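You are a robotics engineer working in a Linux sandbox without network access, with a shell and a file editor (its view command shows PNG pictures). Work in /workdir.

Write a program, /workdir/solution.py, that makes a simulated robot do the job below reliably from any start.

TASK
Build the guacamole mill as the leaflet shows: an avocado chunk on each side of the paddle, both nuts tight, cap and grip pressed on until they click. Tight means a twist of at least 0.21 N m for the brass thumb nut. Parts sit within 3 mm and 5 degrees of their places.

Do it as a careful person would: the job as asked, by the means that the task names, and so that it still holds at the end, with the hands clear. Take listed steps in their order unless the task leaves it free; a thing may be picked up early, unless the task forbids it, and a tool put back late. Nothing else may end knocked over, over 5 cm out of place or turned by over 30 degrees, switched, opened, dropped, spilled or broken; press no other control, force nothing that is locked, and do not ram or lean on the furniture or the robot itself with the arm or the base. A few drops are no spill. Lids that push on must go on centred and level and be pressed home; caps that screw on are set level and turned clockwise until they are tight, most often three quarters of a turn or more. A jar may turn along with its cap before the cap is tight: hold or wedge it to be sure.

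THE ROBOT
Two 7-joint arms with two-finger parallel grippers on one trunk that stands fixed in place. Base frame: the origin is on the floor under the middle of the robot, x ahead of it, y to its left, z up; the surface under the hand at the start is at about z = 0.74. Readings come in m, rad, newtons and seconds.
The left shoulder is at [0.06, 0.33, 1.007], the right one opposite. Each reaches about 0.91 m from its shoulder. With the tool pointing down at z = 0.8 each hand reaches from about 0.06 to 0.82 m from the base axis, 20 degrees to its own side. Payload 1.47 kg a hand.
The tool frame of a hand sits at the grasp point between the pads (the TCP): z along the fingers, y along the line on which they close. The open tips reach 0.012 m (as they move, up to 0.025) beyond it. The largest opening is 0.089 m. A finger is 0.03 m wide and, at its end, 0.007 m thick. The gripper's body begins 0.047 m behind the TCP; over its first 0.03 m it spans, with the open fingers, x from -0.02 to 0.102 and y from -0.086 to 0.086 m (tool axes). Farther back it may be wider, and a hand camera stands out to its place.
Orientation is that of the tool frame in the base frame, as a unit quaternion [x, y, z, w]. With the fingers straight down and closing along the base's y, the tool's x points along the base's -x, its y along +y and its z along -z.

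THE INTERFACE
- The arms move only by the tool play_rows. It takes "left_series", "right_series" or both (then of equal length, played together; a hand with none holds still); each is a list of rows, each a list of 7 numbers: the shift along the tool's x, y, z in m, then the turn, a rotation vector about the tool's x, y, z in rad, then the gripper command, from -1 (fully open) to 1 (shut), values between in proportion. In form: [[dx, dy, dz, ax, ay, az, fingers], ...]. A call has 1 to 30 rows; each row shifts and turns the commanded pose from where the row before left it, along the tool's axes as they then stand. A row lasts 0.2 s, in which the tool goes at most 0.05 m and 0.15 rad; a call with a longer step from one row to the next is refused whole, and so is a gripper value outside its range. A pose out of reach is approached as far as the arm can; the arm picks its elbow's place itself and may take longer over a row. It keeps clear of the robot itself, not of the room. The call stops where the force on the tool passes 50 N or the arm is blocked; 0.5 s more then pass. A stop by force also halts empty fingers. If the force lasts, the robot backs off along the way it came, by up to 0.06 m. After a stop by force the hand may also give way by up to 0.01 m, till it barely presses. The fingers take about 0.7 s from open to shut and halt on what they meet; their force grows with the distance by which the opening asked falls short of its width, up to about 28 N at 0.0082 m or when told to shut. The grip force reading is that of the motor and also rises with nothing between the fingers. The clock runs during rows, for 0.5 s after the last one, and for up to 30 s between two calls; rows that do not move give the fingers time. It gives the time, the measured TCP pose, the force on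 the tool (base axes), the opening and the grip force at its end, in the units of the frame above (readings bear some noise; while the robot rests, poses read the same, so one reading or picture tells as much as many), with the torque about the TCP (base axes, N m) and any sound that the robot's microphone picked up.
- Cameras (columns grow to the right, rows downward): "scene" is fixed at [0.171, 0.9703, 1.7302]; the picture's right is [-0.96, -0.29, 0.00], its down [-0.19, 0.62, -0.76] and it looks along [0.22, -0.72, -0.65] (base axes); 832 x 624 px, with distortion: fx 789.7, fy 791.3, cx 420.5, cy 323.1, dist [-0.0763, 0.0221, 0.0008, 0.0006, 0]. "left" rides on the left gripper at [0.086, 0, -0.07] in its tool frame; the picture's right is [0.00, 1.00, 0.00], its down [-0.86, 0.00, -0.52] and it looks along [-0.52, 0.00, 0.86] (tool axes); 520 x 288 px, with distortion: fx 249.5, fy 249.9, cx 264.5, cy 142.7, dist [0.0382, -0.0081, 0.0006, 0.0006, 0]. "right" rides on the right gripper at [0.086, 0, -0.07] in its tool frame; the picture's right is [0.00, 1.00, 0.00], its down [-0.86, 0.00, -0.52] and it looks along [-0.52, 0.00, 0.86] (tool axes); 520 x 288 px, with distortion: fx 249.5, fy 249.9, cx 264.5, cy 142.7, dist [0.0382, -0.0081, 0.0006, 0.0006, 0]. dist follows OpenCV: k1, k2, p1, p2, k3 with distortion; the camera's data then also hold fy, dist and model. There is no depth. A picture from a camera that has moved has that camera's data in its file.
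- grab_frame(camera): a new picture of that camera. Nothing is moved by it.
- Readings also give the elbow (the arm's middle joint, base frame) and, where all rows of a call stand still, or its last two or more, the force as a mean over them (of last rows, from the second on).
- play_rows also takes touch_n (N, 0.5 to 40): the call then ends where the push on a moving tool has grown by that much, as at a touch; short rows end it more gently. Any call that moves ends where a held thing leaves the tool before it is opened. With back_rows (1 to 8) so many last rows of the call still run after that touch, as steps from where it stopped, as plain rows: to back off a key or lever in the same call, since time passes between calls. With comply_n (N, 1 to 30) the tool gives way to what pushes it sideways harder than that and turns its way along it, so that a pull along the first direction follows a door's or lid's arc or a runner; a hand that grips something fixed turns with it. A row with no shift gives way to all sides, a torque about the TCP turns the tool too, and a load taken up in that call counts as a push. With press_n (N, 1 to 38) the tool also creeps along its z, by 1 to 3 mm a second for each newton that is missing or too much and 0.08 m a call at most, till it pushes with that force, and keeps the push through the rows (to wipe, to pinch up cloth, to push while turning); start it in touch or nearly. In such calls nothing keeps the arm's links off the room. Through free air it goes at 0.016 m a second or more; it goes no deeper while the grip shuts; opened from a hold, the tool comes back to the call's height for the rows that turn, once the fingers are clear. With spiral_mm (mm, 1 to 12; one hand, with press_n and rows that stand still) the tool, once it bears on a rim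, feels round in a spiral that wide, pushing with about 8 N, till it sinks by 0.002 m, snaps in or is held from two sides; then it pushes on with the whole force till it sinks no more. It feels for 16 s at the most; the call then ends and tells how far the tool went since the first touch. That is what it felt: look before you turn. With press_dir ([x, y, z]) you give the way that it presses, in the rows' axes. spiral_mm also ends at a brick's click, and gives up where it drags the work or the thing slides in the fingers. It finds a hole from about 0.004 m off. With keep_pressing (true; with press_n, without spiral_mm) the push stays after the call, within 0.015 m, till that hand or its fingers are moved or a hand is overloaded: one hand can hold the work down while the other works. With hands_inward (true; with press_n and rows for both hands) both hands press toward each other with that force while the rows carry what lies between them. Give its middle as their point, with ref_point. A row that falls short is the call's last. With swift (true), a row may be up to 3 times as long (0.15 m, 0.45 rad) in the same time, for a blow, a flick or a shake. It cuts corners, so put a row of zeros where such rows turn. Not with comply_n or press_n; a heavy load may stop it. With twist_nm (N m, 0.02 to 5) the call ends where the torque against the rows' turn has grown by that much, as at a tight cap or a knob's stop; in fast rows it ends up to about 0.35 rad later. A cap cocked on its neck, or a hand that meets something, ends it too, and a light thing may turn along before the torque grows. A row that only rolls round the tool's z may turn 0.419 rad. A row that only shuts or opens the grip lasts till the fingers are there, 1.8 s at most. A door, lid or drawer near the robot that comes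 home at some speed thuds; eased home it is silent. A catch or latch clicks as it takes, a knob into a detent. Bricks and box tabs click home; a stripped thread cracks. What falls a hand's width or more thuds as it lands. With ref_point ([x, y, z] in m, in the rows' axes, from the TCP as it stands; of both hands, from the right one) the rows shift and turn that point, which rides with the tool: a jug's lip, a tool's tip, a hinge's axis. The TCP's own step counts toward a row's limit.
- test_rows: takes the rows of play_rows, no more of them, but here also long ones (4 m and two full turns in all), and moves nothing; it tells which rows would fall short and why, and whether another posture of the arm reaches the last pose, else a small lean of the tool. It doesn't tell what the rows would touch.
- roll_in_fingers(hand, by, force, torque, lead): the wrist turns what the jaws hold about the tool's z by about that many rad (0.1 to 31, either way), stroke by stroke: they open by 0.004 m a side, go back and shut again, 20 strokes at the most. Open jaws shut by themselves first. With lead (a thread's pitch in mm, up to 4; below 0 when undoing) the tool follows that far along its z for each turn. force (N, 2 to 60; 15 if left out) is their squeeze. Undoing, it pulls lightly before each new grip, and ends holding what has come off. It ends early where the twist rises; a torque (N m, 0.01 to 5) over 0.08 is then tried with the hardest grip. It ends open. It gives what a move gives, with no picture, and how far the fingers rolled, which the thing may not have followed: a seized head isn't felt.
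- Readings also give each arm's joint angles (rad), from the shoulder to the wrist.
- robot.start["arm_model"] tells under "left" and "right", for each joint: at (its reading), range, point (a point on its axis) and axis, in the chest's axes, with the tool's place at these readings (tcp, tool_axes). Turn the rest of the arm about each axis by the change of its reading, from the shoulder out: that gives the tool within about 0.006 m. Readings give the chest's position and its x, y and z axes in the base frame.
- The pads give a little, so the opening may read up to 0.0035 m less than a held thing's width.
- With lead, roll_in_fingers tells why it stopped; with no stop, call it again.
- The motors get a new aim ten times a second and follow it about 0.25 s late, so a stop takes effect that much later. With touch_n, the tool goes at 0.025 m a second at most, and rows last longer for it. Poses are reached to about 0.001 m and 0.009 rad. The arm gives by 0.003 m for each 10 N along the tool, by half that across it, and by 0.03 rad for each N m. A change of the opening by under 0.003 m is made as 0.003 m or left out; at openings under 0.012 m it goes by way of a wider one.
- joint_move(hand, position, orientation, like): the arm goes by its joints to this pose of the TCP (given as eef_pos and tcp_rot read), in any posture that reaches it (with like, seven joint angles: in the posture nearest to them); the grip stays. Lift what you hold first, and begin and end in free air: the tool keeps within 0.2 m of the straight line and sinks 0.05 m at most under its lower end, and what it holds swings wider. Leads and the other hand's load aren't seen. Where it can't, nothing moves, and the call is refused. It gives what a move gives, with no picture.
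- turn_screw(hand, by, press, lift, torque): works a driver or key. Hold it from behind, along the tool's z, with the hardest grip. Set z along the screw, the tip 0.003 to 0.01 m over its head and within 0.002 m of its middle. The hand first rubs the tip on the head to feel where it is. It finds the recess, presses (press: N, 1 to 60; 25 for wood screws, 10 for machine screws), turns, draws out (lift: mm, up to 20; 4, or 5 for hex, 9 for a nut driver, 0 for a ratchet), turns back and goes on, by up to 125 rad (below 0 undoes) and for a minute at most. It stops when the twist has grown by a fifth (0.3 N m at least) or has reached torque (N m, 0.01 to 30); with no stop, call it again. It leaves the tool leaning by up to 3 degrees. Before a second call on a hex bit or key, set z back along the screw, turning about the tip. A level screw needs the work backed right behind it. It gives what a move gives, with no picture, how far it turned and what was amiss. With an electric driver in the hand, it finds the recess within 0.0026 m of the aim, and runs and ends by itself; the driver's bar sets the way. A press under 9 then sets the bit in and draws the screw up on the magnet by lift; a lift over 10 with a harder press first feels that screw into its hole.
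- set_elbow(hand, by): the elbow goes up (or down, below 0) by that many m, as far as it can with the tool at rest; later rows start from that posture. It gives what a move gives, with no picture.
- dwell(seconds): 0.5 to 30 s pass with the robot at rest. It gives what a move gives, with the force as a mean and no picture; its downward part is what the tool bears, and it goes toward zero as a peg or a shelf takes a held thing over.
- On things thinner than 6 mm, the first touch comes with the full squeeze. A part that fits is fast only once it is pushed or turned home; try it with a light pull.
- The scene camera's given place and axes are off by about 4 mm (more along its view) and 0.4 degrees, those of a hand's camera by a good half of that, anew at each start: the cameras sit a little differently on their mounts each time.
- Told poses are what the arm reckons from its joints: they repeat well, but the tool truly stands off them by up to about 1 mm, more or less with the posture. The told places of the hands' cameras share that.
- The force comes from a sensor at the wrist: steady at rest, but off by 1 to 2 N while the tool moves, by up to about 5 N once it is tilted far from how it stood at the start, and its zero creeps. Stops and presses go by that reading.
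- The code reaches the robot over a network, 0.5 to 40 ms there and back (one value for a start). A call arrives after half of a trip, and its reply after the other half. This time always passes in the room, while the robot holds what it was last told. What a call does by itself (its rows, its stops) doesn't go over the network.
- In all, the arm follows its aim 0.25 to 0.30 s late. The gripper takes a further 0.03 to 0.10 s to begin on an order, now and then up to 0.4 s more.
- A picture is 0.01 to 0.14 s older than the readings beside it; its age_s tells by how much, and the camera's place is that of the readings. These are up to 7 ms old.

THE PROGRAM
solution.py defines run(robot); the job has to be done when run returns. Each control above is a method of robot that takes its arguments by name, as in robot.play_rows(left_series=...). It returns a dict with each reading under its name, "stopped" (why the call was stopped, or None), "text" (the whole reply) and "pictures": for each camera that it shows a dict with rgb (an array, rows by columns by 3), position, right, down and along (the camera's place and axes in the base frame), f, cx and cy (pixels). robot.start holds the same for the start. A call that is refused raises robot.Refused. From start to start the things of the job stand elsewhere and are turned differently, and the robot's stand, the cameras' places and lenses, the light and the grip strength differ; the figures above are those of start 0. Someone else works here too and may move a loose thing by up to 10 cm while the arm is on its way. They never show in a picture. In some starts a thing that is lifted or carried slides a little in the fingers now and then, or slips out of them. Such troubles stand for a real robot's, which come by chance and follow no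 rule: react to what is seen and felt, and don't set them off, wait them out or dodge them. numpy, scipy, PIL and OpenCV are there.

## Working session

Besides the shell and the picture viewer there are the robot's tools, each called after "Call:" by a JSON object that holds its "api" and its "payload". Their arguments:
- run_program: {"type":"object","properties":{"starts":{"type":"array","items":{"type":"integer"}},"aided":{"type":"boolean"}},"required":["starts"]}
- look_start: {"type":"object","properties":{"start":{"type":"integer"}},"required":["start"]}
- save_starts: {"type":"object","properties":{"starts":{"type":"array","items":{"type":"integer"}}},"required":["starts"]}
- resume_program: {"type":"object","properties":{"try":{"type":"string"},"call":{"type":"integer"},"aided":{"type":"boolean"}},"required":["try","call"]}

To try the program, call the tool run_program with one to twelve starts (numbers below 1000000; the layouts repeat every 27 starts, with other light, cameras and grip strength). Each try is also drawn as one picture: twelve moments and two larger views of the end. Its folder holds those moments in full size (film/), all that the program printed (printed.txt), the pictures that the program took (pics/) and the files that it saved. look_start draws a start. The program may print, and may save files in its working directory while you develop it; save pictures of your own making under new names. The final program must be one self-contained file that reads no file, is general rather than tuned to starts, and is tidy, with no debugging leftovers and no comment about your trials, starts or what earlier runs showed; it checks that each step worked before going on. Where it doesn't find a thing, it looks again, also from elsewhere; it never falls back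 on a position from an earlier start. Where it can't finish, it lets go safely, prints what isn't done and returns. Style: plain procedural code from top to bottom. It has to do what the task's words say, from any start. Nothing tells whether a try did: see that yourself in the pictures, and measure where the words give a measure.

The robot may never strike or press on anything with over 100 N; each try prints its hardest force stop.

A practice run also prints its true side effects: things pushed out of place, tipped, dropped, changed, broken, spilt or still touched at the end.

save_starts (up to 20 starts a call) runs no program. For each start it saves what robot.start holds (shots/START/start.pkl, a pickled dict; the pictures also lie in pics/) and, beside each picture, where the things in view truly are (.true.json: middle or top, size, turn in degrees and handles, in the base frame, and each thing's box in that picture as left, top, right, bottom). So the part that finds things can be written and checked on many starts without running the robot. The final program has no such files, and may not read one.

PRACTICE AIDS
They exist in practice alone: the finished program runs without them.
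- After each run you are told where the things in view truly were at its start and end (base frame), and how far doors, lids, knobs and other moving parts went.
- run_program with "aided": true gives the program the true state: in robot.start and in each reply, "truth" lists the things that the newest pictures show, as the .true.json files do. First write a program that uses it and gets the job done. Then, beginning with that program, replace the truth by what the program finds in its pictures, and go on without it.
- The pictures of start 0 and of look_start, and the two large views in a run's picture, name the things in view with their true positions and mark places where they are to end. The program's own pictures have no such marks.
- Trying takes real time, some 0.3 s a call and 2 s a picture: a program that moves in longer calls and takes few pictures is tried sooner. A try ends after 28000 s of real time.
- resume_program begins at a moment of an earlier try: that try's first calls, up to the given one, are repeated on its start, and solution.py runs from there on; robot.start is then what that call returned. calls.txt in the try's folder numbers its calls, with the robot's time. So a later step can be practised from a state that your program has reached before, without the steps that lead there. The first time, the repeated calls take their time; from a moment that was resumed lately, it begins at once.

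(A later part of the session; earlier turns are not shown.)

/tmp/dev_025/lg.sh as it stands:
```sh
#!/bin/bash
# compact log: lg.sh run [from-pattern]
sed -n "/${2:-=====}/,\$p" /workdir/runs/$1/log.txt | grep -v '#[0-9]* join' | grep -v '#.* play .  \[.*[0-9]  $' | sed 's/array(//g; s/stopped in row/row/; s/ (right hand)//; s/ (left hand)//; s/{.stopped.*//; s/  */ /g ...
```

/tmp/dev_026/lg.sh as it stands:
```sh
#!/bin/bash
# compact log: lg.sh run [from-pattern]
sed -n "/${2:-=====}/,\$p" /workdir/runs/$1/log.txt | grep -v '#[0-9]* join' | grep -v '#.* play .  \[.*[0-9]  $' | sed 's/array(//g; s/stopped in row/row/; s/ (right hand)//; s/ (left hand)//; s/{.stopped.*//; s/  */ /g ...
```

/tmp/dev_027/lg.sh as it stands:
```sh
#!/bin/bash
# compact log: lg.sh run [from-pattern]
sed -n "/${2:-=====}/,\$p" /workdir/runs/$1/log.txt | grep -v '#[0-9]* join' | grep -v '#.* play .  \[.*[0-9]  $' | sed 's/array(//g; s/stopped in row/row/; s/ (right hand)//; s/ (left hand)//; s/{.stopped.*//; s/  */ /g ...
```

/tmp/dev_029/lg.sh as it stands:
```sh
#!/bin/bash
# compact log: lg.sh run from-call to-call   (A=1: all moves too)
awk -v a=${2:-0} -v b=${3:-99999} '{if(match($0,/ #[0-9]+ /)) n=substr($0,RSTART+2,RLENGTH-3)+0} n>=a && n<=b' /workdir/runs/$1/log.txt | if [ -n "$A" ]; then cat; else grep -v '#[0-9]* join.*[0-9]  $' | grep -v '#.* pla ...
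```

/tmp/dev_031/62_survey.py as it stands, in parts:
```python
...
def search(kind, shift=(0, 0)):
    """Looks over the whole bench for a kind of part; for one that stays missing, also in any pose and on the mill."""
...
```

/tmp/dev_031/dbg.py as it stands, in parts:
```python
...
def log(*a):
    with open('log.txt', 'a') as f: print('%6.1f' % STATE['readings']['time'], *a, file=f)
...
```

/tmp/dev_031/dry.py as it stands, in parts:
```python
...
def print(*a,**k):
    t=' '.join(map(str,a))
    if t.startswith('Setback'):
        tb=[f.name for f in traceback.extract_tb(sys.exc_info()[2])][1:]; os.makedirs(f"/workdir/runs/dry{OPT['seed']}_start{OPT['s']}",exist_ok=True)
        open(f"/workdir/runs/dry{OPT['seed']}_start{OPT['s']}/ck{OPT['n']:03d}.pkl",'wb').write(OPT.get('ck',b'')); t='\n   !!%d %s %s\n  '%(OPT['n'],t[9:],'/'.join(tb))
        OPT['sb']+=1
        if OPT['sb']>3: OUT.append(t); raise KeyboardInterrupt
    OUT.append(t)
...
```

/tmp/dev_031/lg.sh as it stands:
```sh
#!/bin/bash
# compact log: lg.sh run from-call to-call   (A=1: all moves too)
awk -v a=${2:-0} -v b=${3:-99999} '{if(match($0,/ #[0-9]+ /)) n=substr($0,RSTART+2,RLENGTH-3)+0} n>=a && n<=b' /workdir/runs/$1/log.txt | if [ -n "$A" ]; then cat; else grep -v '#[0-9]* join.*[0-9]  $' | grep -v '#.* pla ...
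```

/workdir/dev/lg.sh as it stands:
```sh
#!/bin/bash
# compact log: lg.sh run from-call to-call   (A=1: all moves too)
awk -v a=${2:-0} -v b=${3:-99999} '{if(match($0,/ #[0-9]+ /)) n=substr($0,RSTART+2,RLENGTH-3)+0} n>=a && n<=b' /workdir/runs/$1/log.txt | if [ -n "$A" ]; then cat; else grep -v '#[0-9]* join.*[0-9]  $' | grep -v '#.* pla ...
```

```bash
cd /workdir; W=190 dev/lg.sh 031_start278 590 650 | head -70; echo; W=190 dev/lg.sh 031_start287 640 730 | head -60
```

```text
1293.0 #590 play r {'touch_n': 4} [ 0.4033 -0.211 0.7824] F [-0.2, 0.0, -0.4] T [0.04, 0.0, -0.01] w 0.0399 0.0 
1294.1 in hand 0.58 [-0. -0. 0.0002] [ 0. 0. -0.] [0.51]
1300.9 in hand 0.79 [-0. 0. 0.0001] [ 0. 0.1 -0. ] [ 0.66 0.59 -0.03 -0.08 0.61]
1303.5 #598 play r {'touch_n': 8} [ 0.5726 -0.0547 1.0196] F [-0.2, 0.1, -0.8] T [0.03, 0.01, -0.02] w 0.0186 27.6 
1304.4 line [-0.0005 -0.0003 0.0175] [ 0.0986 -0.2457 0.0086]
1305.3 line [0.0008 0.0002 0.0147] [-0.0872 0.1989 0.0681]
1306.8 line [-0.0008 0.0009 0.0117] [ 0.0986 -0.2457 0.0086]
1308.6 #602 play r {'touch_n': 4} [ 0.5717 -0.0538 1.0083] F [-0.1, 0.2, -0.1] T [0.0, 0.03, -0.01] w 0.0186 28.1 row 6: TOUCH 
1308.6 height 0.0092 [-0.0004 0.0011] True
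1309.9 #603 play r {'touch_n': 4} [ 0.5717 -0.0537 1.0083] F [-0.2, 0.0, 0.0] T [0.04, 0.01, -0.02] w 0.0186 27.8 row 4: TOUCH 
1309.9 height 0.0092 [-0.0004 0.0012] True
1311.4 peck [0. 0. 0.] [ 0.0056 -0.0911 -0. ] -0.0 [-0.1 -0.1 5.4]
1313.9 peck [-0.9 0.3 0. ] [-1.3393 0.6452 -0. ] -2.9 [-0.1 -0.1 0.1]
1316.0 #606 play r {'touch_n': 4} [ 0.5723 -0.0552 1.0001] F [-0.3, 0.0, 0.2] T [0.01, -0.02, -0.02] w 0.0186 27.9 row 8: TOUCH 
1316.0 height 0.001 [ 0.0001 -0.0001] True
1317.1 #607 play r {'press_n': 13} [ 0.572 -0.0542 0.9988] F [-2.0, -0.8, 10.6] T [0.01, 0.11, -0.01] w 0.0186 27.4 {'heard': 'snap'}
1320.7 ===== cap checkpoint 610
1322.8 measure deck 0.91 [ 0.5672 -0.0489 0.8499] [-0.0003 0.0001 -0. ] -179.8
1322.8 measure bridge 0.57 [ 0.5667 -0.0493 0.9217] [ 0.0002 0. -0. ] -179.8
1322.8 measure crank 0.64 [ 0.567 -0.0497 0.9566] [-0.0002 -0.0005 -0. ] 0.3
1322.8 measure cap 1.0 [ 0.5669 -0.0506 0.9686] [-0.0002 -0.0009 0. ] -44.7
1322.8 off cap 0.0002 0.0
1322.8 ===== grip checkpoint 612
1327.5 close look grip [(0.88, [ 0.3168, -0.1659, 0.7528]), 90)]
1330.1 close look grip [(0.9, [ 0.3168, -0.1655, 0.7525]), 90)]
1330.1 to beat 0.85
1330.1 hole grip facing -0.56 0.69 60
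1330.1 way round grip [ 0.3168 -0.1655 0.7525] 90 [ 0.0267 -0.9996 -0.0011] -88 None
1334.8 close look grip [(0.9, [ 0.3168, -0.1655, 0.7525]), 90)]
1337.4 close look grip [(0.91, [ 0.3167, -0.1654, 0.7524]), 90)]
1337.4 to beat 0.87
1337.4 hole grip facing -0.56 0.65 64
1337.4 way round grip [ 0.3167 -0.1654 0.7524] 90 [ 0.0245 -0.9997 -0.0014] -89 None
1337.4 SETBACK there is no way to move the grip aside 
1337.4 ===== grip checkpoint 622
1342.4 close look grip [(0.91, [ 0.3167, -0.1654, 0.7524]), 90)]
1345.0 close look grip [(0.91, [ 0.3168, -0.1654, 0.7524]), 90)]
1345.0 to beat 0.91
1345.0 hole grip facing -0.56 0.7 62
1345.0 way round grip [ 0.3168 -0.1654 0.7524] 90 [ 0.0277 -0.9996 -0.0012] -88 None
1349.6 close look grip [(0.91, [ 0.3168, -0.1654, 0.7524]), 90)]
1352.2 close look grip [(0.91, [ 0.3168, -0.1654, 0.7524]), 90)]
1352.2 to beat 0.81
1352.2 hole grip facing -0.56 0.7 55
1352.2 way round grip [ 0.3168 -0.1654 0.7524] 90 [ 0.0277 -0.9996 -0.0012] -88 None
1352.2 SETBACK there is no way to move the grip aside 
1352.2 ===== grip checkpoint 632
1357.0 close look grip [(0.91, [ 0.3168, -0.1654, 0.7524]), 90)]
1359.5 close look grip [(0.91, [ 0.3168, -0.1654, 0.7524]), 90)]
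1359.5 to beat 0.95
1359.5 hole grip facing -0.56 0.72 63
1359.5 way round grip [ 0.3168 -0.1654 0.7524] 90 [ 0.0277 -0.9996 -0.0012] -88 None
1364.2 close look grip [(0.91, [ 0.3168, -0.1654, 0.7524]), 90)]
1366.7 close look grip [(0.91, [ 0.3167, -0.1656, 0.7524]), 90)]
1366.7 to beat 0.85
1366.7 hole grip facing -0.56 0.63 63
1366.7 way round grip [ 0.3167 -0.1656 0.7524] 90 [ 0.0247 -0.9997 -0.0017] -89 None
1366.7 SETBACK there is no way to move the grip aside 
1366.7 ===== grip checkpoint 642
1371.0 close look grip [(0.91, [ 0.3167, -0.1656, 0.7524]), 90)]
1373.6 close look grip [(0.91, [ 0.3167, -0.1656, 0.7524]), 90)]
1373.6 to beat 0.92
1373.6 hole grip facing -0.57 0.7 67
1373.6 way round grip [ 0.3167 -0.1656 0.7524] 90 [ 0.0247 -0.9997 -0.0017] -89 None
1377.9 close look grip [(0.91, [ 0.3167, -0.1656, 0.7524]), 90)]
1380.4 close look grip [(0.91, [ 0.3167, -0.1656, 0.7524]), 90)]
1380.4 to beat 0.65
1380.4 askew []
1380.4 hole grip facing -0.57 0.66 58
1380.4 way round grip [ 0.3167 -0.1656 0.7524] 90 [ 0.0247 -0.9997 -0.0017] -89 None

1472.1 ===== crank checkpoint 641
1475.4 measure deck 0.9 [ 0.6138 -0.0487 0.849 ] [ 0.001 0. -0. ] -178.9
1475.4 measure bridge 0.43 [ 0.6133 -0.0491 0.921 ] [-0.0009 -0. -0. ] 1.2
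1475.4 measure crank 0.53 [ 0.614 -0.0499 0.956 ] [-0.0007 -0.0008 -0. ] 0.6
1475.4 off crank 0.0015 0.6
1475.4 ===== cap checkpoint 643
1485.3 #645 play r {'touch_n': 8} [ 0.4307 -0.1323 0.8516] F [0.3, -0.5, 0.1] T [0.05, 0.0, 0.06] w 0.032 0.2 
1486.1 #646 play r {'touch_n': 8} [ 0.4309 -0.1322 0.8471] F [0.1, -0.6, 0.2] T [0.05, -0.01, 0.07] w 0.032 0.0 
1486.1 close look cap [(0.93, [ 0.4506, -0.0994, 0.761 ]), 0)]
1496.7 #650 play r {'touch_n': 8} [ 0.4544 -0.0919 0.8645] F [0.3, -0.4, -0.1] T [0.06, 0.02, 0.0] w 0.032 0.1 
1498.2 #651 play r {'touch_n': 8} [ 0.4542 -0.0929 0.8388] F [0.3, -0.4, 0.1] T [0.05, 0.04, 0.0] w 0.032 0.0 
1498.2 close look cap [(0.94, [ 0.4505, -0.0994, 0.761 ]), 0)]
1498.2 to beat 0.93
1498.2 way round cap [ 0.4505 -0.0994 0.761 ] 0 [ 0.0002 -0. 1. ] 1 None
1498.2 plan right 3.0 0.04 tool lean 0
1516.3 #655 play r {'touch_n': 8} [ 0.4506 -0.0998 0.8463] F [0.0, -0.5, 0.0] T [0.06, -0.01, 0.02] w 0.032 0.1 
1517.1 #656 play r {'touch_n': 8} [ 0.4506 -0.0995 0.8419] F [0.3, -0.3, -0.1] T [0.04, 0.03, 0.01] w 0.032 0.1 
1518.1 hover cap 0.99 [-0.0002 -0.0001 -0.0003] 0
1521.2 #660 play r {'touch_n': 4} [ 0.4502 -0.0992 0.8017] F [0.3, 0.0, 0.3] T [-0.01, 0.03, 0.01] w 0.04 0.1 
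1523.1 #661 play r {'touch_n': 4} [ 0.4504 -0.0988 0.7807] F [0.1, -0.4, 0.2] T [0.06, 0.0, 0.01] w 0.04 0.1 
1524.3 in hand 0.8 [-0.0001 0.0001 -0.0004] [0. 0. 0.] [0.58]
1531.3 in hand 0.93 [-0.0001 -0.0001 -0.0001] [-0. 0.2 -0. ] [ 0.82 0.74 0.18 -0. 0.68]
1534.1 #669 play r {'touch_n': 8} [ 0.6141 -0.0501 1.0171] F [0.1, -0.5, -0.2] T [0.07, 0.0, 0.0] w 0.0188 25.0 
1535.1 line [-0. -0.0005 0.0166] [0.2004 0.1803 0.2967]
1535.9 line [-0.0004 0.0004 0.0152] [-0.2023 -0.0677 -0.1891]
1536.9 line [ 0.0002 -0.0015 0.0125] [ 0.2004 0.1795 -0.1895]
1540.1 #673 play r {'touch_n': 4} [ 0.6151 -0.0508 0.9982] F [0.1, -0.6, 0.9] T [0.08, 0.0, 0.01] w 0.0188 25.2 row 13: TOUCH 
1540.1 height 0.0013 [ 0.0011 -0.0001] True
1541.2 #674 play r {'press_n': 13} [ 0.6145 -0.0507 0.9967] F [-0.1, -0.4, 9.5] T [0.07, 0.06, 0.01] w 0.0188 24.9 {'heard': 'snap'}
1545.5 ===== cap checkpoint 677
1548.8 measure deck 0.9 [ 0.6136 -0.0486 0.849 ] [ 0.0008 0.0002 -0. ] -178.9
1548.8 measure bridge 0.48 [ 0.6134 -0.049 0.921 ] [-0.0007 -0. -0. ] 1.2
1548.8 measure crank 0.6 [ 0.6142 -0.0497 0.9559] [ 0.0001 0.0001 -0. ] 1.2
1548.8 measure cap 1.0 [ 0.614 -0.0513 0.9679] [-0.0009 -0.001 0. ] 91.8
1548.8 off cap 0.0009 0.0
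1548.8 ===== grip checkpoint 679
1557.3 #681 play r {'touch_n': 8} [ 0.4513 -0.1924 0.8636] F [0.4, -0.7, 0.1] T [0.08, 0.01, 0.06] w 0.026 0.0 
1558.1 #682 play r {'touch_n': 8} [ 0.4515 -0.1926 0.859 ] F [0.6, -0.6, 0.1] T [0.09, 0.04, 0.08] w 0.026 0.0 
1558.1 close look grip [(0.91, [ 0.4902, -0.1928, 0.7647]), 90)]
1570.3 #686 play r {'touch_n': 8} [ 0.479 -0.2007 0.8559] F [0.1, -0.5, 0.3] T [0.07, -0.01, 0.01] w 0.026 0.1 
1571.1 #687 play r {'touch_n': 8} [ 0.4795 -0.2007 0.8512] F [0.0, -0.6, 0.1] T [0.08, -0.01, 0.02] w 0.026 0.1 
1571.1 close look grip [(0.86, [ 0.4903, -0.1931, 0.7647]), 90)]
1571.1 to beat 0.74
1571.1 hole grip facing 0.57 0.93 38
1571.1 way round grip [ 0.4903 -0.1931 0.7647] 90 [-0.8167 -0.5771 0.0016] -145 None
1571.1 plan left 4.5 0.048 tool lean 60
1580.3 measure deck 0.95 [ 0.6136 -0.0482 0.8489] [ 0.0007 0.0003 -0. ] -179.1
1580.3 measure bridge 0.46 [ 0.6131 -0.0487 0.921 ] [-0.001 -0. -0. ] 0.9
1580.3 measure crank 0.64 [ 0.614 -0.0496 0.9559] [ 0.0001 -0.0003 -0. ] 1.1
1584.6 hover grip 0.88 [-0.0006 -0.0003 -0.0002] 90
1587.6 #696 play l {'touch_n': 4} [ 0.4752 -0.2044 0.8004] F [0.8, 0.9, -0.8] T [-0.02, -0.03, -0.04] w 0.048 0.1 
1589.6 #697 play l {'touch_n': 4} [ 0.475 -0.2044 0.7803] F [0.7, 0.5, -1.0] T [0.0, -0.05, -0.01] w 0.048 0.0 
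1590.8 in hand 0.8 [-0.0004 0.0001 0.001 ] [ 0. 0.1 -0. ] [0.7]
1593.6 SETBACK no clear route for the left hand 
1593.6 in hand 0.96 [-0.0006 0. -0.002 ] [-0. -3.1 -0.1] [0.73 0.64 0.57 0.53 0.75]
1628.0 #706 play l {'touch_n': 4} [ 0.4728 -0.2057 0.7795] F [1.0, 0.8, -1.1] T [-0.01, -0.05, -0.02] w 0.026 25.0 
1628.0 height -0.0009 [-0.0006 -0.0003] False
1631.7 ===== grip checkpoint 709
1631.7 SETBACK no clear route for the left hand 
1631.7 ===== grip checkpoint 711
```

```bash
cd /workdir; for r in 271 272 277 286; do echo "=== $r"; W=175 dev/lg.sh 031_start$r | awk '/===== bridge/{p=1} /===== nut/{p=0} p' | grep -v "^ *[0-9.]* #.*w [0-9.]* [0-9.]* *$" | cut -c1-150 | awk '/ peck /{n++; if(n%8!=1) next} {print}' | head -60; done
```

```text
=== 271
 707.1 ===== bridge checkpoint 403
 709.4 close look bridge [(0.83, [ 0.6805, -0.5232, 0.747 ]), 0)]
 709.4 way round bridge [ 0.6805 -0.5232 0.747 ] 0 [-0.0001 -0. 1. ] 90 None
 709.4 plan right 1.56 0.041999999999999996 tool lean 0
 713.2 hover bridge 0.93 [ 0.0001 0.0004 -0. ] 0
 719.3 in hand 0.72 [-0. -0.0001 0.0004] [0. 0.1 0. ] [0.67]
 725.0 in hand 0.19 [ 0.0001 0.0002 -0.0004] [-0. -0.9 -0.7] [0.12 0.03 0.02 0.02 0.11]
 725.0 SETBACK the bridge does not sit in the fingers as it should 
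 725.0 in hand 0.26 [ 0.0001 -0. -0. ] [ 0. -0.7 -0.5] [ 0.18 0.02 0.02 -0. 0.13]
 739.0 height 0.0007 [0.0011 0.0002] False
 742.7 ===== bridge checkpoint 429
 749.1 close look bridge [(0.85, [ 0.6885, -0.5221, 0.747 ]), 0)]
 752.4 close look bridge [(0.89, [ 0.6886, -0.5223, 0.7477]), 0)]
 752.4 to beat 0.85
 752.4 way round bridge [ 0.6886 -0.5223 0.7477] 0 [-0.0004 -0.0002 1. ] 91 None
 752.4 plan right 3.06 0.041999999999999996 tool lean 0
 758.3 measure deck 0.14 [ 0.5615 -0.039 0.8493] [-0.0033 0.0034 -0. ] 179.1
 759.7 mill again 0.82 [-0.0178 0.0116 0. ] -171.1
 764.1 measure deck 0.85 [ 0.5464 -0.0307 0.8493] [-0.0006 0.0001 0. ] -171.2
 764.1 measure paddle 0.9 [ 0.5449 -0.0305 0.8503] [-0.0037 0.0011 -0. ] 6.1
 774.0 hover bridge 0.94 [ 0. 0.0001 -0.0003] 0
 779.9 in hand 0.73 [-0. -0.0001 0.0002] [ 0. 0.2 -0.1] [0.69]
 785.6 in hand 0.52 [-0. 0. -0.0001] [ 0. -0.1 -0.1] [0.44 0.37 0.34 0.13 0.38]
 787.8 line [-0.0004 0.001 0.0637] [ 0.0554 -0.3094 -0.0301]
 789.0 line [ 0.0001 -0.0008 0.0621] [ 0.1664 0.3494 -0.0312]
 789.9 line [0. 0.0003 0.0598] [-0.0191 -0.3965 -0.03 ]
 793.1 height 0.043 [0.0004 0.0003] False
 794.0 line [-0.0002 0.0001 0.0415] [-0.3801 0.0628 -0.0309]
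 795.1 line [ 0.0004 -0.0006 0.0382] [0.3532 0.0397 0.3797]
 795.8 line [-0.0002 0.0005 0.0375] [ 0.1664 0.3494 -0.0312]
 797.4 height 0.0312 [-0.0002 0.0002] False
 802.0 #467 play r {'touch_n': 4} [ 0.5465 -0.0306 0.948 ] F [-0.3, 0.3, 1.3] T [-0.02, -0.03, 0.01] w 0.03 27.7 row 16: TOUCH 
 802.0 height -0.0002 [ 0.0014 -0.0001] True
 805.6 ===== bridge checkpoint 470
 809.1 measure deck 0.8 [ 0.5463 -0.0305 0.8493] [-0.0001 0.0002 0. ] -171.2
 809.1 measure bridge 0.85 [ 0.5467 -0.0316 0.9214] [ 0.0005 -0.0011 0.0001] 8.6
 809.1 measure paddle 1.0 [ 0.5464 -0.031 0.8504] [ 0.0011 0.0005 -0. ] 5.9
 809.1 off bridge 0.0007 0.0
=== 272
 923.0 ===== bridge checkpoint 508
 928.1 close look bridge [(0.92, [ 0.6682, -0.4017, 0.7469]), 0)]
 928.1 way round bridge [ 0.6682 -0.4017 0.7469] 0 [-0. -0.0002 1. ] 0 None
 928.1 plan right 1.46 0.052 tool lean 0
 932.8 hover bridge 0.88 [ 0.0002 -0.0002 0.0002] 0
 939.0 in hand 0.45 [-0. -0. 0.0002] [-0. -0. -0.] [0.4]
 946.5 in hand 0.52 [-0. -0. -0.0002] [-0. -0. -0.] [0.42 0.34 0.35 0.15 0.36]
 948.8 line [-0.0004 -0.0002 0.0645] [-0.0888 0.0047 -0.1522]
 949.7 line [-0.0003 -0.0004 0.0618] [0.3157 0.2486 0.3343]
 950.5 line [0.0006 0.0008 0.06 ] [ 0.1555 -0.3998 -0.1525]
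 953.7 height 0.0434 [0.0005 0.0002] False
 954.6 line [0.0005 0.0003 0.0407] [-0.2509 0.0043 -0.1522]
 955.4 line [-0.0007 -0.0002 0.0395] [0.3157 0.2486 0.3343]
 956.4 line [0. 0.0007 0.0365] [-0.2509 0.0043 -0.1522]
 957.7 height 0.0318 [0.0002 0.0008] False
 961.1 #536 play r {'touch_n': 4} [ 0.5157 -0.001 0.962 ] F [0.5, 0.8, 0.5] T [0.09, 0.04, 0.02] w 0.03 27.9 row 9: TOUCH 
 961.1 height 0.0142 [-0.0016 0.0018] True
 962.2 #537 play r {'touch_n': 9} [ 0.5159 -0.001 0.962 ] F [0.2, 0.4, 0.3] T [0.06, 0.06, 0.0] w 0.03 28.2 row 3: TOUCH 
 962.2 height 0.0142 [-0.0014 0.0019] True
 967.4 #539 play r {'touch_n': 9} [ 0.5158 -0.001 0.9614] F [0.6, 0.9, -0.4] T [0.11, 0.05, 0.02] w 0.03 27.9 row 3: TOUCH 
 967.4 height 0.0136 [-0.0014 0.0019] True
 972.5 #541 play r {'touch_n': 9} [ 0.5162 -0.001 0.961 ] F [0.6, 0.5, 0.2] T [0.16, 0.06, 0.02] w 0.03 27.7 row 3: TOUCH 
 972.5 height 0.0132 [-0.0009 0.0019] True
 977.7 #543 play r {'touch_n': 9} [ 0.516 -0.0013 0.96 ] F [-0.3, 1.7, 0.5] T [0.07, 0.02, 0.02] w 0.03 28.1 row 3: TOUCH 
 977.7 height 0.0122 [-0.0013 0.0016] True
 981.7 SETBACK the bridge does not go into its place 
 985.5 in hand 0.48 [-0. -0. 0.0006] [-0. 0.2 -0.1] [0.42 0.34 0.19 0.03 0.35]
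 994.4 height -0.001 [0.0003 0.0002] False
 998.1 ===== bridge checkpoint 555
1001.3 close look bridge [(0.92, [ 0.6685, -0.4014, 0.747 ]), 0)]
1004.0 close look bridge [(0.92, [ 0.6685, -0.4015, 0.747 ]), 0)]
1004.0 to beat 0.99
1004.0 way round bridge [ 0.6685 -0.4015 0.747 ] 0 [-0.0002 0.0002 1. ] 0 None
1004.0 plan right 2.91 0.052 tool lean 0
1008.9 measure deck 0.96 [ 0.5156 -0.0021 0.8493] [-0.0002 0.0001 0. ] 0.3
1008.9 measure paddle 0.83 [ 0.5173 -0.0028 0.8501] [ 0.0002 -0.0003 -0. ] 0.2
1013.6 hover bridge 0.89 [ 0. -0. 0.0001] 0
1019.9 in hand 0.46 [-0. -0. 0.0003] [-0. -0.1 -0.1] [0.41]
1027.5 in hand 0.53 [-0.0001 0. -0.0002] [-0. -0. -0.] [0.43 0.36 0.37 0.15 0.37]
1029.7 line [ 0.0005 -0.0006 0.0636] [ 0.2842 0.1686 -0.3596]
1030.4 line [-0.0004 0.0006 0.0624] [-0.1203 -0.076 0.1265]
1031.4 line [ 0.0004 -0.0005 0.0596] [-0.2016 0.0048 0.1265]
1034.6 height 0.0431 [0.0003 0.0004] False
1035.5 line [-0.0007 -0.0001 0.0402] [-0.2016 0.0048 0.1265]
1036.3 line [ 0.0008 -0.0005 0.039 ] [0.1216 0.33 0.1267]
1037.4 line [0.0002 0.0007 0.0379] [ 0.2049 -0.3989 -0.5219]
1038.9 height 0.0309 [-0.0004 0.0003] False
1042.3 #587 play r {'touch_n': 4} [ 0.5156 -0.0011 0.9618] F [0.4, 0.9, -1.0] T [-0.01, 0.07, 0.0] w 0.03 28.1 row 9: TOUCH 
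1042.3 height 0.0136 [-0.0015 0.0021] True
1045.1 height -0.0004 [-0.0015 0.0021] False
1049.8 ===== bridge checkpoint 591
1053.1 measure deck 0.91 [ 0.5161 -0.0026 0.8493] [ 0.0006 -0.0005 -0. ] 0.3
1053.1 measure bridge 0.8 [ 0.5157 -0.0025 0.9212] [-0.0006 -0.0012 0.0001] 0.0
1053.1 measure paddle 0.99 [ 0.5161 -0.0032 0.8502] [-0.0011 0.0014 -0. ] -0.1
1053.1 off bridge 0.0008 0.0
=== 277
 737.3 ===== bridge checkpoint 419
 743.7 close look bridge [(0.93, [ 0.5938, -0.3084, 0.7589]), 0)]
 743.7 way round bridge [ 0.5938 -0.3084 0.7589] 0 [-0. 0. 1.] 90 None
 743.7 plan right 0.81 0.052 tool lean 0
 751.7 hover bridge 0.94 [0. 0.0003 0. ] 0
 757.6 in hand 0.78 [-0.0001 -0.0001 -0.0009] [ 0. 0. -0.1] [0.74]
 765.1 in hand 0.55 [-0.0003 0.0001 -0.0004] [ 0. 0.1 -0. ] [0.45 0.36 0.34 0.3 0.39]
 767.3 line [0.0001 0.0001 0.0646] [-0.2406 -0.1014 -0.0481]
 768.2 line [0.0001 0.0002 0.0608] [-0.2406 -0.1014 -0.0481]
 769.0 line [-0.0001 0.0001 0.0611] [ 0.162 0.4677 -0.0482]
 772.3 height 0.0425 [-0.0003 0.0002] False
 773.1 line [-0.0002 0.0003 0.0411] [ 0.3263 -0.0178 -0.0482]
 774.0 line [-0.0001 -0.0005 0.0388] [-0.2406 -0.1014 -0.0481]
 774.8 line [ 0.0002 -0.0009 0.0376] [-0.2406 -0.1014 -0.0481]
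 776.5 #446 play r {'touch_n': 4} [ 0.6164 -0.0527 0.9829] F [0.1, -0.1, 0.7] T [0.03, 0.03, 0.01] w 0.0301 26.4 row 5: TOUCH 
 776.5 height 0.0349 [ 0.0006 -0.0002] True
 777.7 height 0.0347 [0.001 0.0004] False
 779.2 peck [0. 0. 0.] [0.0619 0.3202 0. ] -0.1 [-0.3 0.9 8.4]
 793.4 peck [0.3 1.2 0. ] [-0.0073 1.7187 0. ] -0.2 [-0.7 0.3 8.6]
 807.8 peck [2.4 0. 0. ] [1.4387 0.1464 0. ] -0.3 [-0.2 0.5 10.1]
 822.5 peck [2.7 0.9 0. ] [1.9856 0.9012 0. ] -0.1 [-0.6 0.6 8.6]
 837.9 peck [0.9 2.1 0. ] [0.1532 1.8573 0. ] -0.2 [-0.6 0.4 9.6]
 852.6 peck [-0.9 2.4 0. ] [-1.6996 2.6331 0. ] -0.3 [-0.2 0.4 8.7]
 860.2 SETBACK the bridge does not find its way in 
 863.0 in hand 0.55 [-0.0002 0. -0.0003] [0. 0.1 0.1] [0.49 0.41 0.37 0.16 0.4 ]
 877.6 #502 play r {'touch_n': 4} [ 0.5938 -0.3085 0.7814] F [0.5, -0.3, -0.1] T [0.02, 0.01, -0.01] w 0.0301 26.2 row 10: TOUCH 
 877.6 height 0.0016 [ 0.0003 -0.0002] True
 881.3 ===== bridge checkpoint 505
 884.6 close look bridge [(0.93, [ 0.5933, -0.3083, 0.7589]), 0)]
 889.0 close look bridge [(0.95, [ 0.5935, -0.3083, 0.7589]), 0)]
 889.0 to beat 1.06
 889.0 way round bridge [ 0.5935 -0.3083 0.7589] 0 [0.0001 0. 1. ] 90 None
 889.0 plan right 2.31 0.052 tool lean 0
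 893.0 measure deck 0.97 [ 0.6139 -0.0515 0.8485] [ 0.0001 0.0002 -0. ] -179.6
 893.0 measure paddle 0.92 [ 0.6155 -0.0524 0.8495] [-0.0004 -0.0001 -0. ] 0.5
 903.5 hover bridge 0.95 [ 0. -0.0002 0.0001] 0
 909.9 in hand 0.78 [-0.0001 -0.0001 -0.001 ] [ 0. 0.1 -0.1] [0.74]
 917.5 in hand 0.52 [-0.0003 0. -0.0004] [ 0. 0.2 -0. ] [0.44 0.37 0.34 0.31 0.4 ]
 919.7 line [0.0001 0.0002 0.0638] [-0.0441 0.2257 -0.0902]
 920.5 line [ 0.0002 -0.0009 0.0614] [ 0.0387 -0.1789 -0.0901]
 921.2 line [-0.0004 0.0007 0.0603] [0.0373 0.1453 0.3153]
 924.5 height 0.0428 [-0.0004 0.0005] False
 925.3 line [-0.0001 -0.0004 0.0419] [0.0373 0.1452 0.1532]
 926.2 line [-0.0001 -0.0001 0.0392] [ 0.0372 0.1451 -0.333 ]
 927.2 line [-0.0001 0.0009 0.0365] [0.0373 0.1453 0.3153]
 928.5 height 0.031 [-0.0001 0.0003] False
 931.9 #541 play r {'touch_n': 4} [ 0.6148 -0.0513 0.9633] F [0.4, -0.3, 0.6] T [0.05, 0.03, 0.0] w 0.0301 25.9 row 9: TOUCH 
 931.9 height 0.0146 [-0.0009 0.0015] True
 933.0 #542 play r {'touch_n': 9} [ 0.6147 -0.0508 0.9633] F [0.9, 0.4, -0.4] T [0.13, 0.07, -0.04] w 0.0301 25.9 row 3: TOUCH 
 933.0 height 0.0146 [-0.0008 0.002 ] True
 939.3 height -0.0 [-0.0008 0.0016] False
 943.8 ===== bridge checkpoint 547
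 947.0 measure deck 0.92 [ 0.6143 -0.0519 0.8484] [ 0.0003 -0.0004 -0. ] -179.6
 947.0 measure bridge 0.82 [ 0.6146 -0.0518 0.9205] [-0.0005 -0.0005 0. ] 0.7
 947.0 measure paddle 1.0 [ 0.6152 -0.0523 0.8495] [-0.0002 0.001 -0. ] 0.8
 947.0 off bridge 0.0008 0.0
=== 286
 855.4 ===== bridge checkpoint 458
 862.0 close look bridge [(0.93, [ 0.5447, -0.3101, 0.759 ]), 0)]
 862.0 way round bridge [ 0.5447 -0.3101 0.759 ] 0 [0.0002 0. 1. ] 90 None
 862.0 plan right 0.8 0.052 tool lean 0
 869.9 hover bridge 0.88 [ 0. -0.0001 0. ] 0
 876.2 in hand 0.69 [ 0. -0.0001 0.0003] [ 0. -0. -0.2] [0.67]
 883.6 in hand 0.5 [-0.0001 0.0001 -0.0001] [ 0. -0.1 -0. ] [0.42 0.37 0.35 0.21 0.36]
 885.9 line [-0.0009 -0.0005 0.0642] [ 0.125 0.1586 -0.0745]
 886.8 line [ 0.0003 -0.0003 0.0618] [-0.3595 -0.1674 -0.0751]
 887.6 line [0. 0.0004 0.0603] [0.0444 0.0764 0.4112]
 891.0 height 0.0423 [0.0005 0.0006] False
 891.8 line [-0.0004 -0.0001 0.0419] [ 0.289 -0.3267 -0.0754]
 892.7 line [0.0009 0.0007 0.0388] [ 0.0444 0.0772 -0.0747]
 893.7 line [-0.0007 -0.0001 0.0369] [-0.4408 -0.0868 -0.0749]
 895.3 height 0.0309 [-0.0003 -0.0001] False
 898.0 #487 play r {'touch_n': 4} [ 0.5659 -0.0525 0.9777] F [-0.6, -0.4, -0.5] T [0.14, -0.1, 0.02] w 0.0301 28.1 row 5: TOUCH 
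 898.0 height 0.0299 [-0.0011 0.0016] True
 899.4 #488 play r {'touch_n': 4} [ 0.5661 -0.0523 0.9777] F [-0.7, -0.6, -0.1] T [0.16, -0.09, 0.02] w 0.0301 28.3 row 4: TOUCH 
 899.4 height 0.0299 [-0.0009 0.0018] True
 901.0 peck [0. 0. 0.] [ 0.1356 -0.1639 -0.0002] -0.0 [-0.9 -0.8 4.8]
 905.5 #491 play r {'touch_n': 9} [ 0.5661 -0.0508 0.9618] F [-1.2, 1.2, -0.4] T [0.04, -0.06, -0.08] w 0.0301 27.6 row 7: TOUCH 
 905.5 height 0.014 [0.0007 0.0001] True
 906.8 #492 play r {'touch_n': 9} [ 0.5659 -0.0508 0.9618] F [-0.7, 0.8, -0.8] T [0.04, -0.06, -0.01] w 0.0301 28.0 row 3: TOUCH 
 906.8 height 0.014 [0.0005 0.0001] True
 911.9 #494 play r {'touch_n': 9} [ 0.5659 -0.051 0.9617] F [-0.6, 1.0, -0.1] T [0.0, -0.09, 0.02] w 0.0301 28.0 row 3: TOUCH 
 911.9 height 0.0139 [0.0006 0.0001] True
 917.0 #496 play r {'touch_n': 9} [ 0.5657 -0.0509 0.9616] F [-0.4, 0.1, -0.2] T [0.13, -0.05, 0.01] w 0.0301 28.1 row 3: TOUCH 
 917.0 height 0.0138 [0.0003 0.0001] True
 922.2 #498 play r {'touch_n': 9} [ 0.5659 -0.0511 0.9614] F [-0.7, -0.2, -0.6] T [0.13, -0.09, 0.02] w 0.0301 28.4 row 3: TOUCH 
 922.2 height 0.0136 [0.0005 0.0001] True
 926.2 SETBACK the bridge does not go into its place 
 930.9 in hand 0.48 [-0.0001 0. -0.0001] [ 0. -0. -0.] [0.42 0.33 0.3 0.08 0.33]
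 947.1 height -0.0007 [0.0008 0.0003] False
 951.4 ===== bridge checkpoint 512
 954.7 close look bridge [(0.93, [ 0.5452, -0.3104, 0.759 ]), 0)]
 959.0 close look bridge [(0.95, [ 0.545 , -0.3107, 0.759 ]), 0)]
 959.0 to beat 0.95
 959.0 way round bridge [ 0.545 -0.3107 0.759 ] 0 [-0.0001 0. 1. ] -89 None
 959.0 plan right 2.3 0.052 tool lean 0
 963.5 measure deck 0.95 [ 0.5662 -0.0518 0.8495] [ 0.0002 -0.0001 0. ] -179.6
 963.5 measure paddle 0.82 [ 0.5673 -0.0537 0.8504] [ 0. 0.0001 -0. ] 0.6
 974.5 hover bridge 0.88 [ 0. -0. 0.] 0
 980.6 in hand 0.7 [ 0. -0.0001 0.0003] [-0. -0. 0.] [0.67]
 988.8 in hand 0.49 [-0.0001 0.0001 -0.0002] [ 0. -0. -0.1] [0.41 0.36 0.33 0.12 0.37]
 991.9 line [-0.0001 0.0002 0.0641] [-0.2099 -0.2473 -0.0869]
 992.9 line [ 0. -0.0007 0.0616] [0.0306 0.4837 0.3981]
 993.7 line [0.0002 0.0006 0.0606] [-0.0479 -0.247 -0.249 ]
 997.1 height 0.0432 [0.0004 0.0011] False
 998.1 line [ 0.0002 -0.001 0.0407] [ 0.1944 -0.0027 -0.0873]
 999.1 line [-0.0004 -0. 0.0391] [ 0.1944 -0.0027 -0.0873]
1000.0 line [0.0005 0.0004 0.0365] [-0.2099 -0.2465 0.3993]
1001.4 height 0.0344 [0.0001 0.0007] False
1002.6 height 0.0344 [0.0004 0.0015] False
1014.8 peck [0.9 0. 0. ] [ 1.1716 1.004 -0. ] 0.0 [-0.2 0.2 10.4]
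1029.3 peck [2.1 0. 0. ] [ 2.6161 1.4725 -0. ] 0.0 [-0.3 0.5 10.7]
1043.7 peck [-1.2 -1.5 0. ] [-1.0253 -0.2883 -0. ] -0.1 [-0.2 0. 10.7]
1058.7 peck [-1.2 -1.5 0. ] [-1.02 0.2117 -0. ] -0.3 [-0.2 0.3 10.4]
1074.3 peck [ 0.9 -2.1 0. ] [ 1.0949 -0.5114 -0. ] -0.4 [-0.2 0.2 10.7]
1085.7 SETBACK the bridge does not find its way in 
1088.6 in hand 0.5 [-0.0001 0. -0.0001] [ 0. 0. -0.] [0.45 0.39 0.36 0.11 0.38]
```

```bash
cd /workdir; cat > /tmp/st.py <<'E'
import re,glob,collections,sys
D=collections.defaultdict(list)
for f in sorted(sum([glob.glob(f'/workdir/runs/{p}_*/log.txt') for p in sys.argv[1:]],[])):
    kind=None; ev=[]; run=f.split('start')[1].split('/')[0]
    for l in open(f):
        m=re.search(r'===== (.*) checkpoint',l)
        if m:
            if ev: D[kind].append(run+':'+' '.join(ev))
            kind=m[1]; ev=[]
        m=re.search(r' height (-?[\d.]+) .* (True|False)',l)
        if m and float(m[1])>0.0036 and (m[2]=='True' or ev and ev[-1].startswith('%.0f'%(float(m[1])*1000))): ev.append('%.0f'%(float(m[1])*1000))
        if ' peck ' in l:
            if ev and ev[-1][0]=='p': ev[-1]='p%d'%(int(ev[-1][1:])+1)
            else: ev.append('p1')
        if 'SETBACK' in l and ev: ev.append('SB')
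for k,v in D.items(): print(k,'|',' ; '.join(v)); print()
E
python3 /tmp/st.py 026 027 030 031; grep " peck " runs/031_start277/log.txt | sed -n 1,60p | awk '{$1="";print}' | tr -s ' ' | head -50
```

```text
deck | 113:84 76 ; 140:86 86 ; 99:85 81 81 79 SB ; 99:86 82 78 SB ; 99:85 82 82 77 77 76 74 72 70 69 69 66 67 67 66 66 SB ; 99:85 82 81 78 SB ; 99:86 84 82 81 77 SB ; 99:51 SB ; 108:97 74 ; 134:86 83 79 77 5 ; 222:85 ; 240:87 76 ; 271:85 83 83 ; 274:87 ; 278:86 ; 279:84 80 ; 285:87 86 ; 286:101 86 ; 287:86

short spacer | 113:13 ; 271:28 28 p2 ; 272:71 71 p11 52 ; 274:11 ; 276:28 13 ; 276:28 13 ; 278:88 88 p4 ; 279:13 ; 283:28 28 p1 ; 283:28 ; 285:12 ; 285:92 92 p6 75 75 ; 286:13 ; 286:90 90 p3 ; 287:92 92 p2 75

bridge | 113:8 ; 167:8 ; 272:14 14 14 13 12 SB ; 272:14 ; 274:8 8 ; 276:11 7 7 ; 277:35 35 p45 SB ; 277:15 15 ; 278:14 14 ; 279:7 7 ; 286:30 30 p2 14 14 14 14 14 SB ; 286:p45 SB ; 286:36 36 p1 12 8 8

nut | 113:7 ; 113:15 15 p1 9 ; 140:15 7 ; 140:7 ; 84:13 6 ; 84:7 ; 167:14 7 ; 167:7 ; 271:7 ; 271:14 7 ; 272:7 ; 272:16 16 p3 7 ; 274:7 ; 274:7 ; 276:7 ; 276:16 16 p3 7 ; 277:15 15 p4 7 ; 277:16 16 p5 7 ; 278:6 ; 278:6 ; 279:13 6 ; 279:6 ; 280:13 6 ; 280:6 ; 283:6 ; 283:7 ; 285:7 ; 285:14 14 p4 9 ; 286:16 16 p7 6 ; 286:15 15 p22 6 ; 287:11 7 ; 287:7

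crank | 113:22 22 p45 SB ; 113:12 12 p1 ; 167:12 12 p1 ; 287:6 5

cap | 113:8 7 p36 4 4 SB ; 140:9 8 p22 6 6 5 5 5 SB ; 140:16 16 16 16 16 SB ; 140:5 5 4 SB ; 278:9 9 p2 ; 285:9 9 p5

long spacer | 140:116 116 p2 ; 140:116 30 ; 99:10 ; 99:137 122 ; 108:115 101 ; 126:102 ; 126:121 ; 134:47 ; 134:140 ; 167:25 ; 220:157 157 p16 ; 222:115 100 ; 222:100 ; 225:46 ; 238:99 ; 272:102 ; 274:155 155 p5 ; 276:115 ; 277:54 ; 277:4 ; 278:115 100 ; 286:26 ; 286:24 ; 287:25

paddle | 134:5 5 5 5 5 SB ; 280:15

bowl | 271:4 p2 ; 286:4 4 p5

grip | 280:18 15 12 10 5

chunk | 285:5 5 SB 4

 peck [0. 0. 0.] [0.0619 0.3202 0. ] -0.1 [-0.3 0.9 8.4]
 peck [-0.9 0. 0. ] [-0.8799 0.1683 0. ] -0.3 [-0.6 0.6 9.9]
 peck [0.9 0. 0. ] [0.7619 0.3142 0. ] -0.2 [-0.3 0.4 8.5]
 peck [ 0. -0.6 0. ] [-0.368 -0.6383 0. ] -0.1 [-0.3 0.6 9.4]
 peck [ 0.6 -0.6 0. ] [ 0.4134 -0.5443 0. ] -0.1 [-0.6 0.6 8.4]
 peck [-0.6 0.9 0. ] [-1.0696 1.4684 0. ] -0.4 [-0.2 0.4 9.9]
 peck [ 1.5 -0.3 0. ] [0.9396 0.2506 0. ] -0.3 [0.1 0.5 9.5]
 peck [-1.5 -0.6 0. ] [-2.1242 -0.2634 0. ] -0.3 [-0.3 0.1 8.7]
 peck [0.3 1.2 0. ] [-0.0073 1.7187 0. ] -0.2 [-0.7 0.3 8.6]
 peck [1.8 0.6 0. ] [1.685 0.8043 0. ] -0.2 [-0.3 0.7 8.5]
 peck [-1.8 0.6 0. ] [-1.8149 0.8341 0. ] -0.4 [-0.7 0. 9. ]
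 peck [ 1.5 -0.6 0. ] [ 0.6362 -0.1468 0. ] -0.3 [0.2 0.6 9.7]
 peck [-1.2 -0.9 0. ] [-1.2891 -0.8298 0. ] -0.2 [-0.5 0.4 9.1]
 peck [ 0. -1.5 0. ] [-0.8739 -1.3341 0. ] -0.3 [-0.1 0.6 8.5]
 peck [ 0.9 -1.2 0. ] [ 0.1109 -0.8417 0. ] -0.2 [-0.4 0.8 8.7]
 peck [0.9 1.2 0. ] [0.2884 1.2162 0. ] -0.1 [-0.4 0.5 9.4]
 peck [2.4 0. 0. ] [1.4387 0.1464 0. ] -0.3 [-0.2 0.5 10.1]
 peck [-0.6 0.9 0. ] [-0.7175 0.5247 0. ] -0.3 [-0.2 0.5 8.5]
 peck [ 2.1 -0.9 0. ] [ 1.432 -0.5731 0. ] -0.3 [0. 0.5 9. ]
 peck [ 0.9 -1.5 0. ] [ 0.5252 -1.4459 0. ] -0.2 [-0.4 0.9 8.2]
 peck [2.4 0. 0. ] [1.2388 0.1481 0. ] -0.2 [-0.1 0.7 10.2]
 peck [-2.1 -1.2 0. ] [-2.5924 -1.2188 0. ] -0.5 [-0.2 0. 9. ]
 peck [-2.7 0.6 0. ] [-2.8166 0.6426 0. ] -0.5 [-0.5 1. 9.1]
 peck [1.2 1.5 0. ] [0.6867 1.0128 0. ] -0.2 [-0.6 0.6 9.3]
 peck [2.7 0.9 0. ] [1.9856 0.9012 0. ] -0.1 [-0.6 0.6 8.6]
 peck [ 1.8 -1.5 0. ] [ 0.7269 -1.1671 0. ] -0.2 [-0.2 0.5 9.7]
 peck [-3. -0.3 0. ] [-3.4225 -0.0523 0. ] -0.7 [-0.4 0.1 8.5]
 peck [ 3. -0.6 0. ] [ 1.9345 -0.2773 0. ] -0.3 [-0.3 0.8 9.2]
 peck [-1.5 0. 0. ] [-1.5654 -0.3282 0. ] -0.3 [-0.1 0.5 9. ]
 peck [-0.3 -2.1 0. ] [-0.9764 -1.6332 0. ] -0.3 [-0.3 0.8 8.2]
 peck [-2.4 1.5 0. ] [-3.2123 1.1459 0. ] -0.3 [-0.1 0.6 9. ]
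 peck [3.3 0.3 0. ] [2.3438 0.8193 0. ] 0.0 [-0.3 0.5 9.8]
 peck [0.9 2.1 0. ] [0.1532 1.8573 0. ] -0.2 [-0.6 0.4 9.6]
 peck [1.8 1.8 0. ] [0.8901 1.4111 0. ] -0.3 [-0.7 0.7 8.9]
 peck [ 1.8 -1.5 0. ] [ 1.026 -1.2696 0. ] 0.0 [-0.1 0.8 9.3]
 peck [-1.8 -1.8 0. ] [-2.4772 -1.7205 0. ] -0.6 [-0.3 0.3 8.7]
 peck [-1.8 1.8 0. ] [-2.5072 1.74 0. ] -0.5 [-0.7 0.6 8.5]
 peck [ 2.7 -1.2 0. ] [ 2.0345 -0.3587 0. ] -0.2 [-0.3 0.7 8.7]
 peck [ 0.6 -2.4 0. ] [-0.3765 -1.6383 0. ] -0.2 [-0.3 0.7 8.7]
 peck [0. 0.3 0. ] [-0.92 0.2264 0. ] -0.2 [-0.5 0.5 9.3]
 peck [-0.9 2.4 0. ] [-1.6996 2.6331 0. ] -0.3 [-0.2 0.4 8.7]
 peck [ 3. -0.6 0. ] [ 1.9336 -0.3773 0. ] -0.1 [-0.7 1.1 9.3]
 peck [3.3 0.3 0. ] [2.1447 0.8404 0. ] -0.1 [-0.2 0.6 9.8]
 peck [ 1.5 -2.1 0. ] [ 0.8041 -1.6476 0. ] -0.4 [0.1 0.4 8.5]
 peck [2.7 1.8 0. ] [1.9566 2.242 0. ] -0.2 [-0.4 1. 10.4]
 peck [0. 0. 0.] [ 0.7169 -0.4307 0. ] 1.0 [-1.6 -1. 5.2]
 peck [0. 0. 0.] [-0.2563 -0.0201 0. ] -0.3 [0.6 1.3 3.8]
 peck [0.9 0.6 0. ] [ 1.3198 -0.2154 0. ] 1.1 [-1.2 -1. 4.7]
 peck [-1.2 0. 0. ] [-0.7425 -0.3307 -0. ] -3.1 [ 1.4 1.6 -0.2]
 peck [0. 0. 0.] [-0.372 -0.0085 -0. ] -0.1 [-1.8 -0.5 4.5]
```

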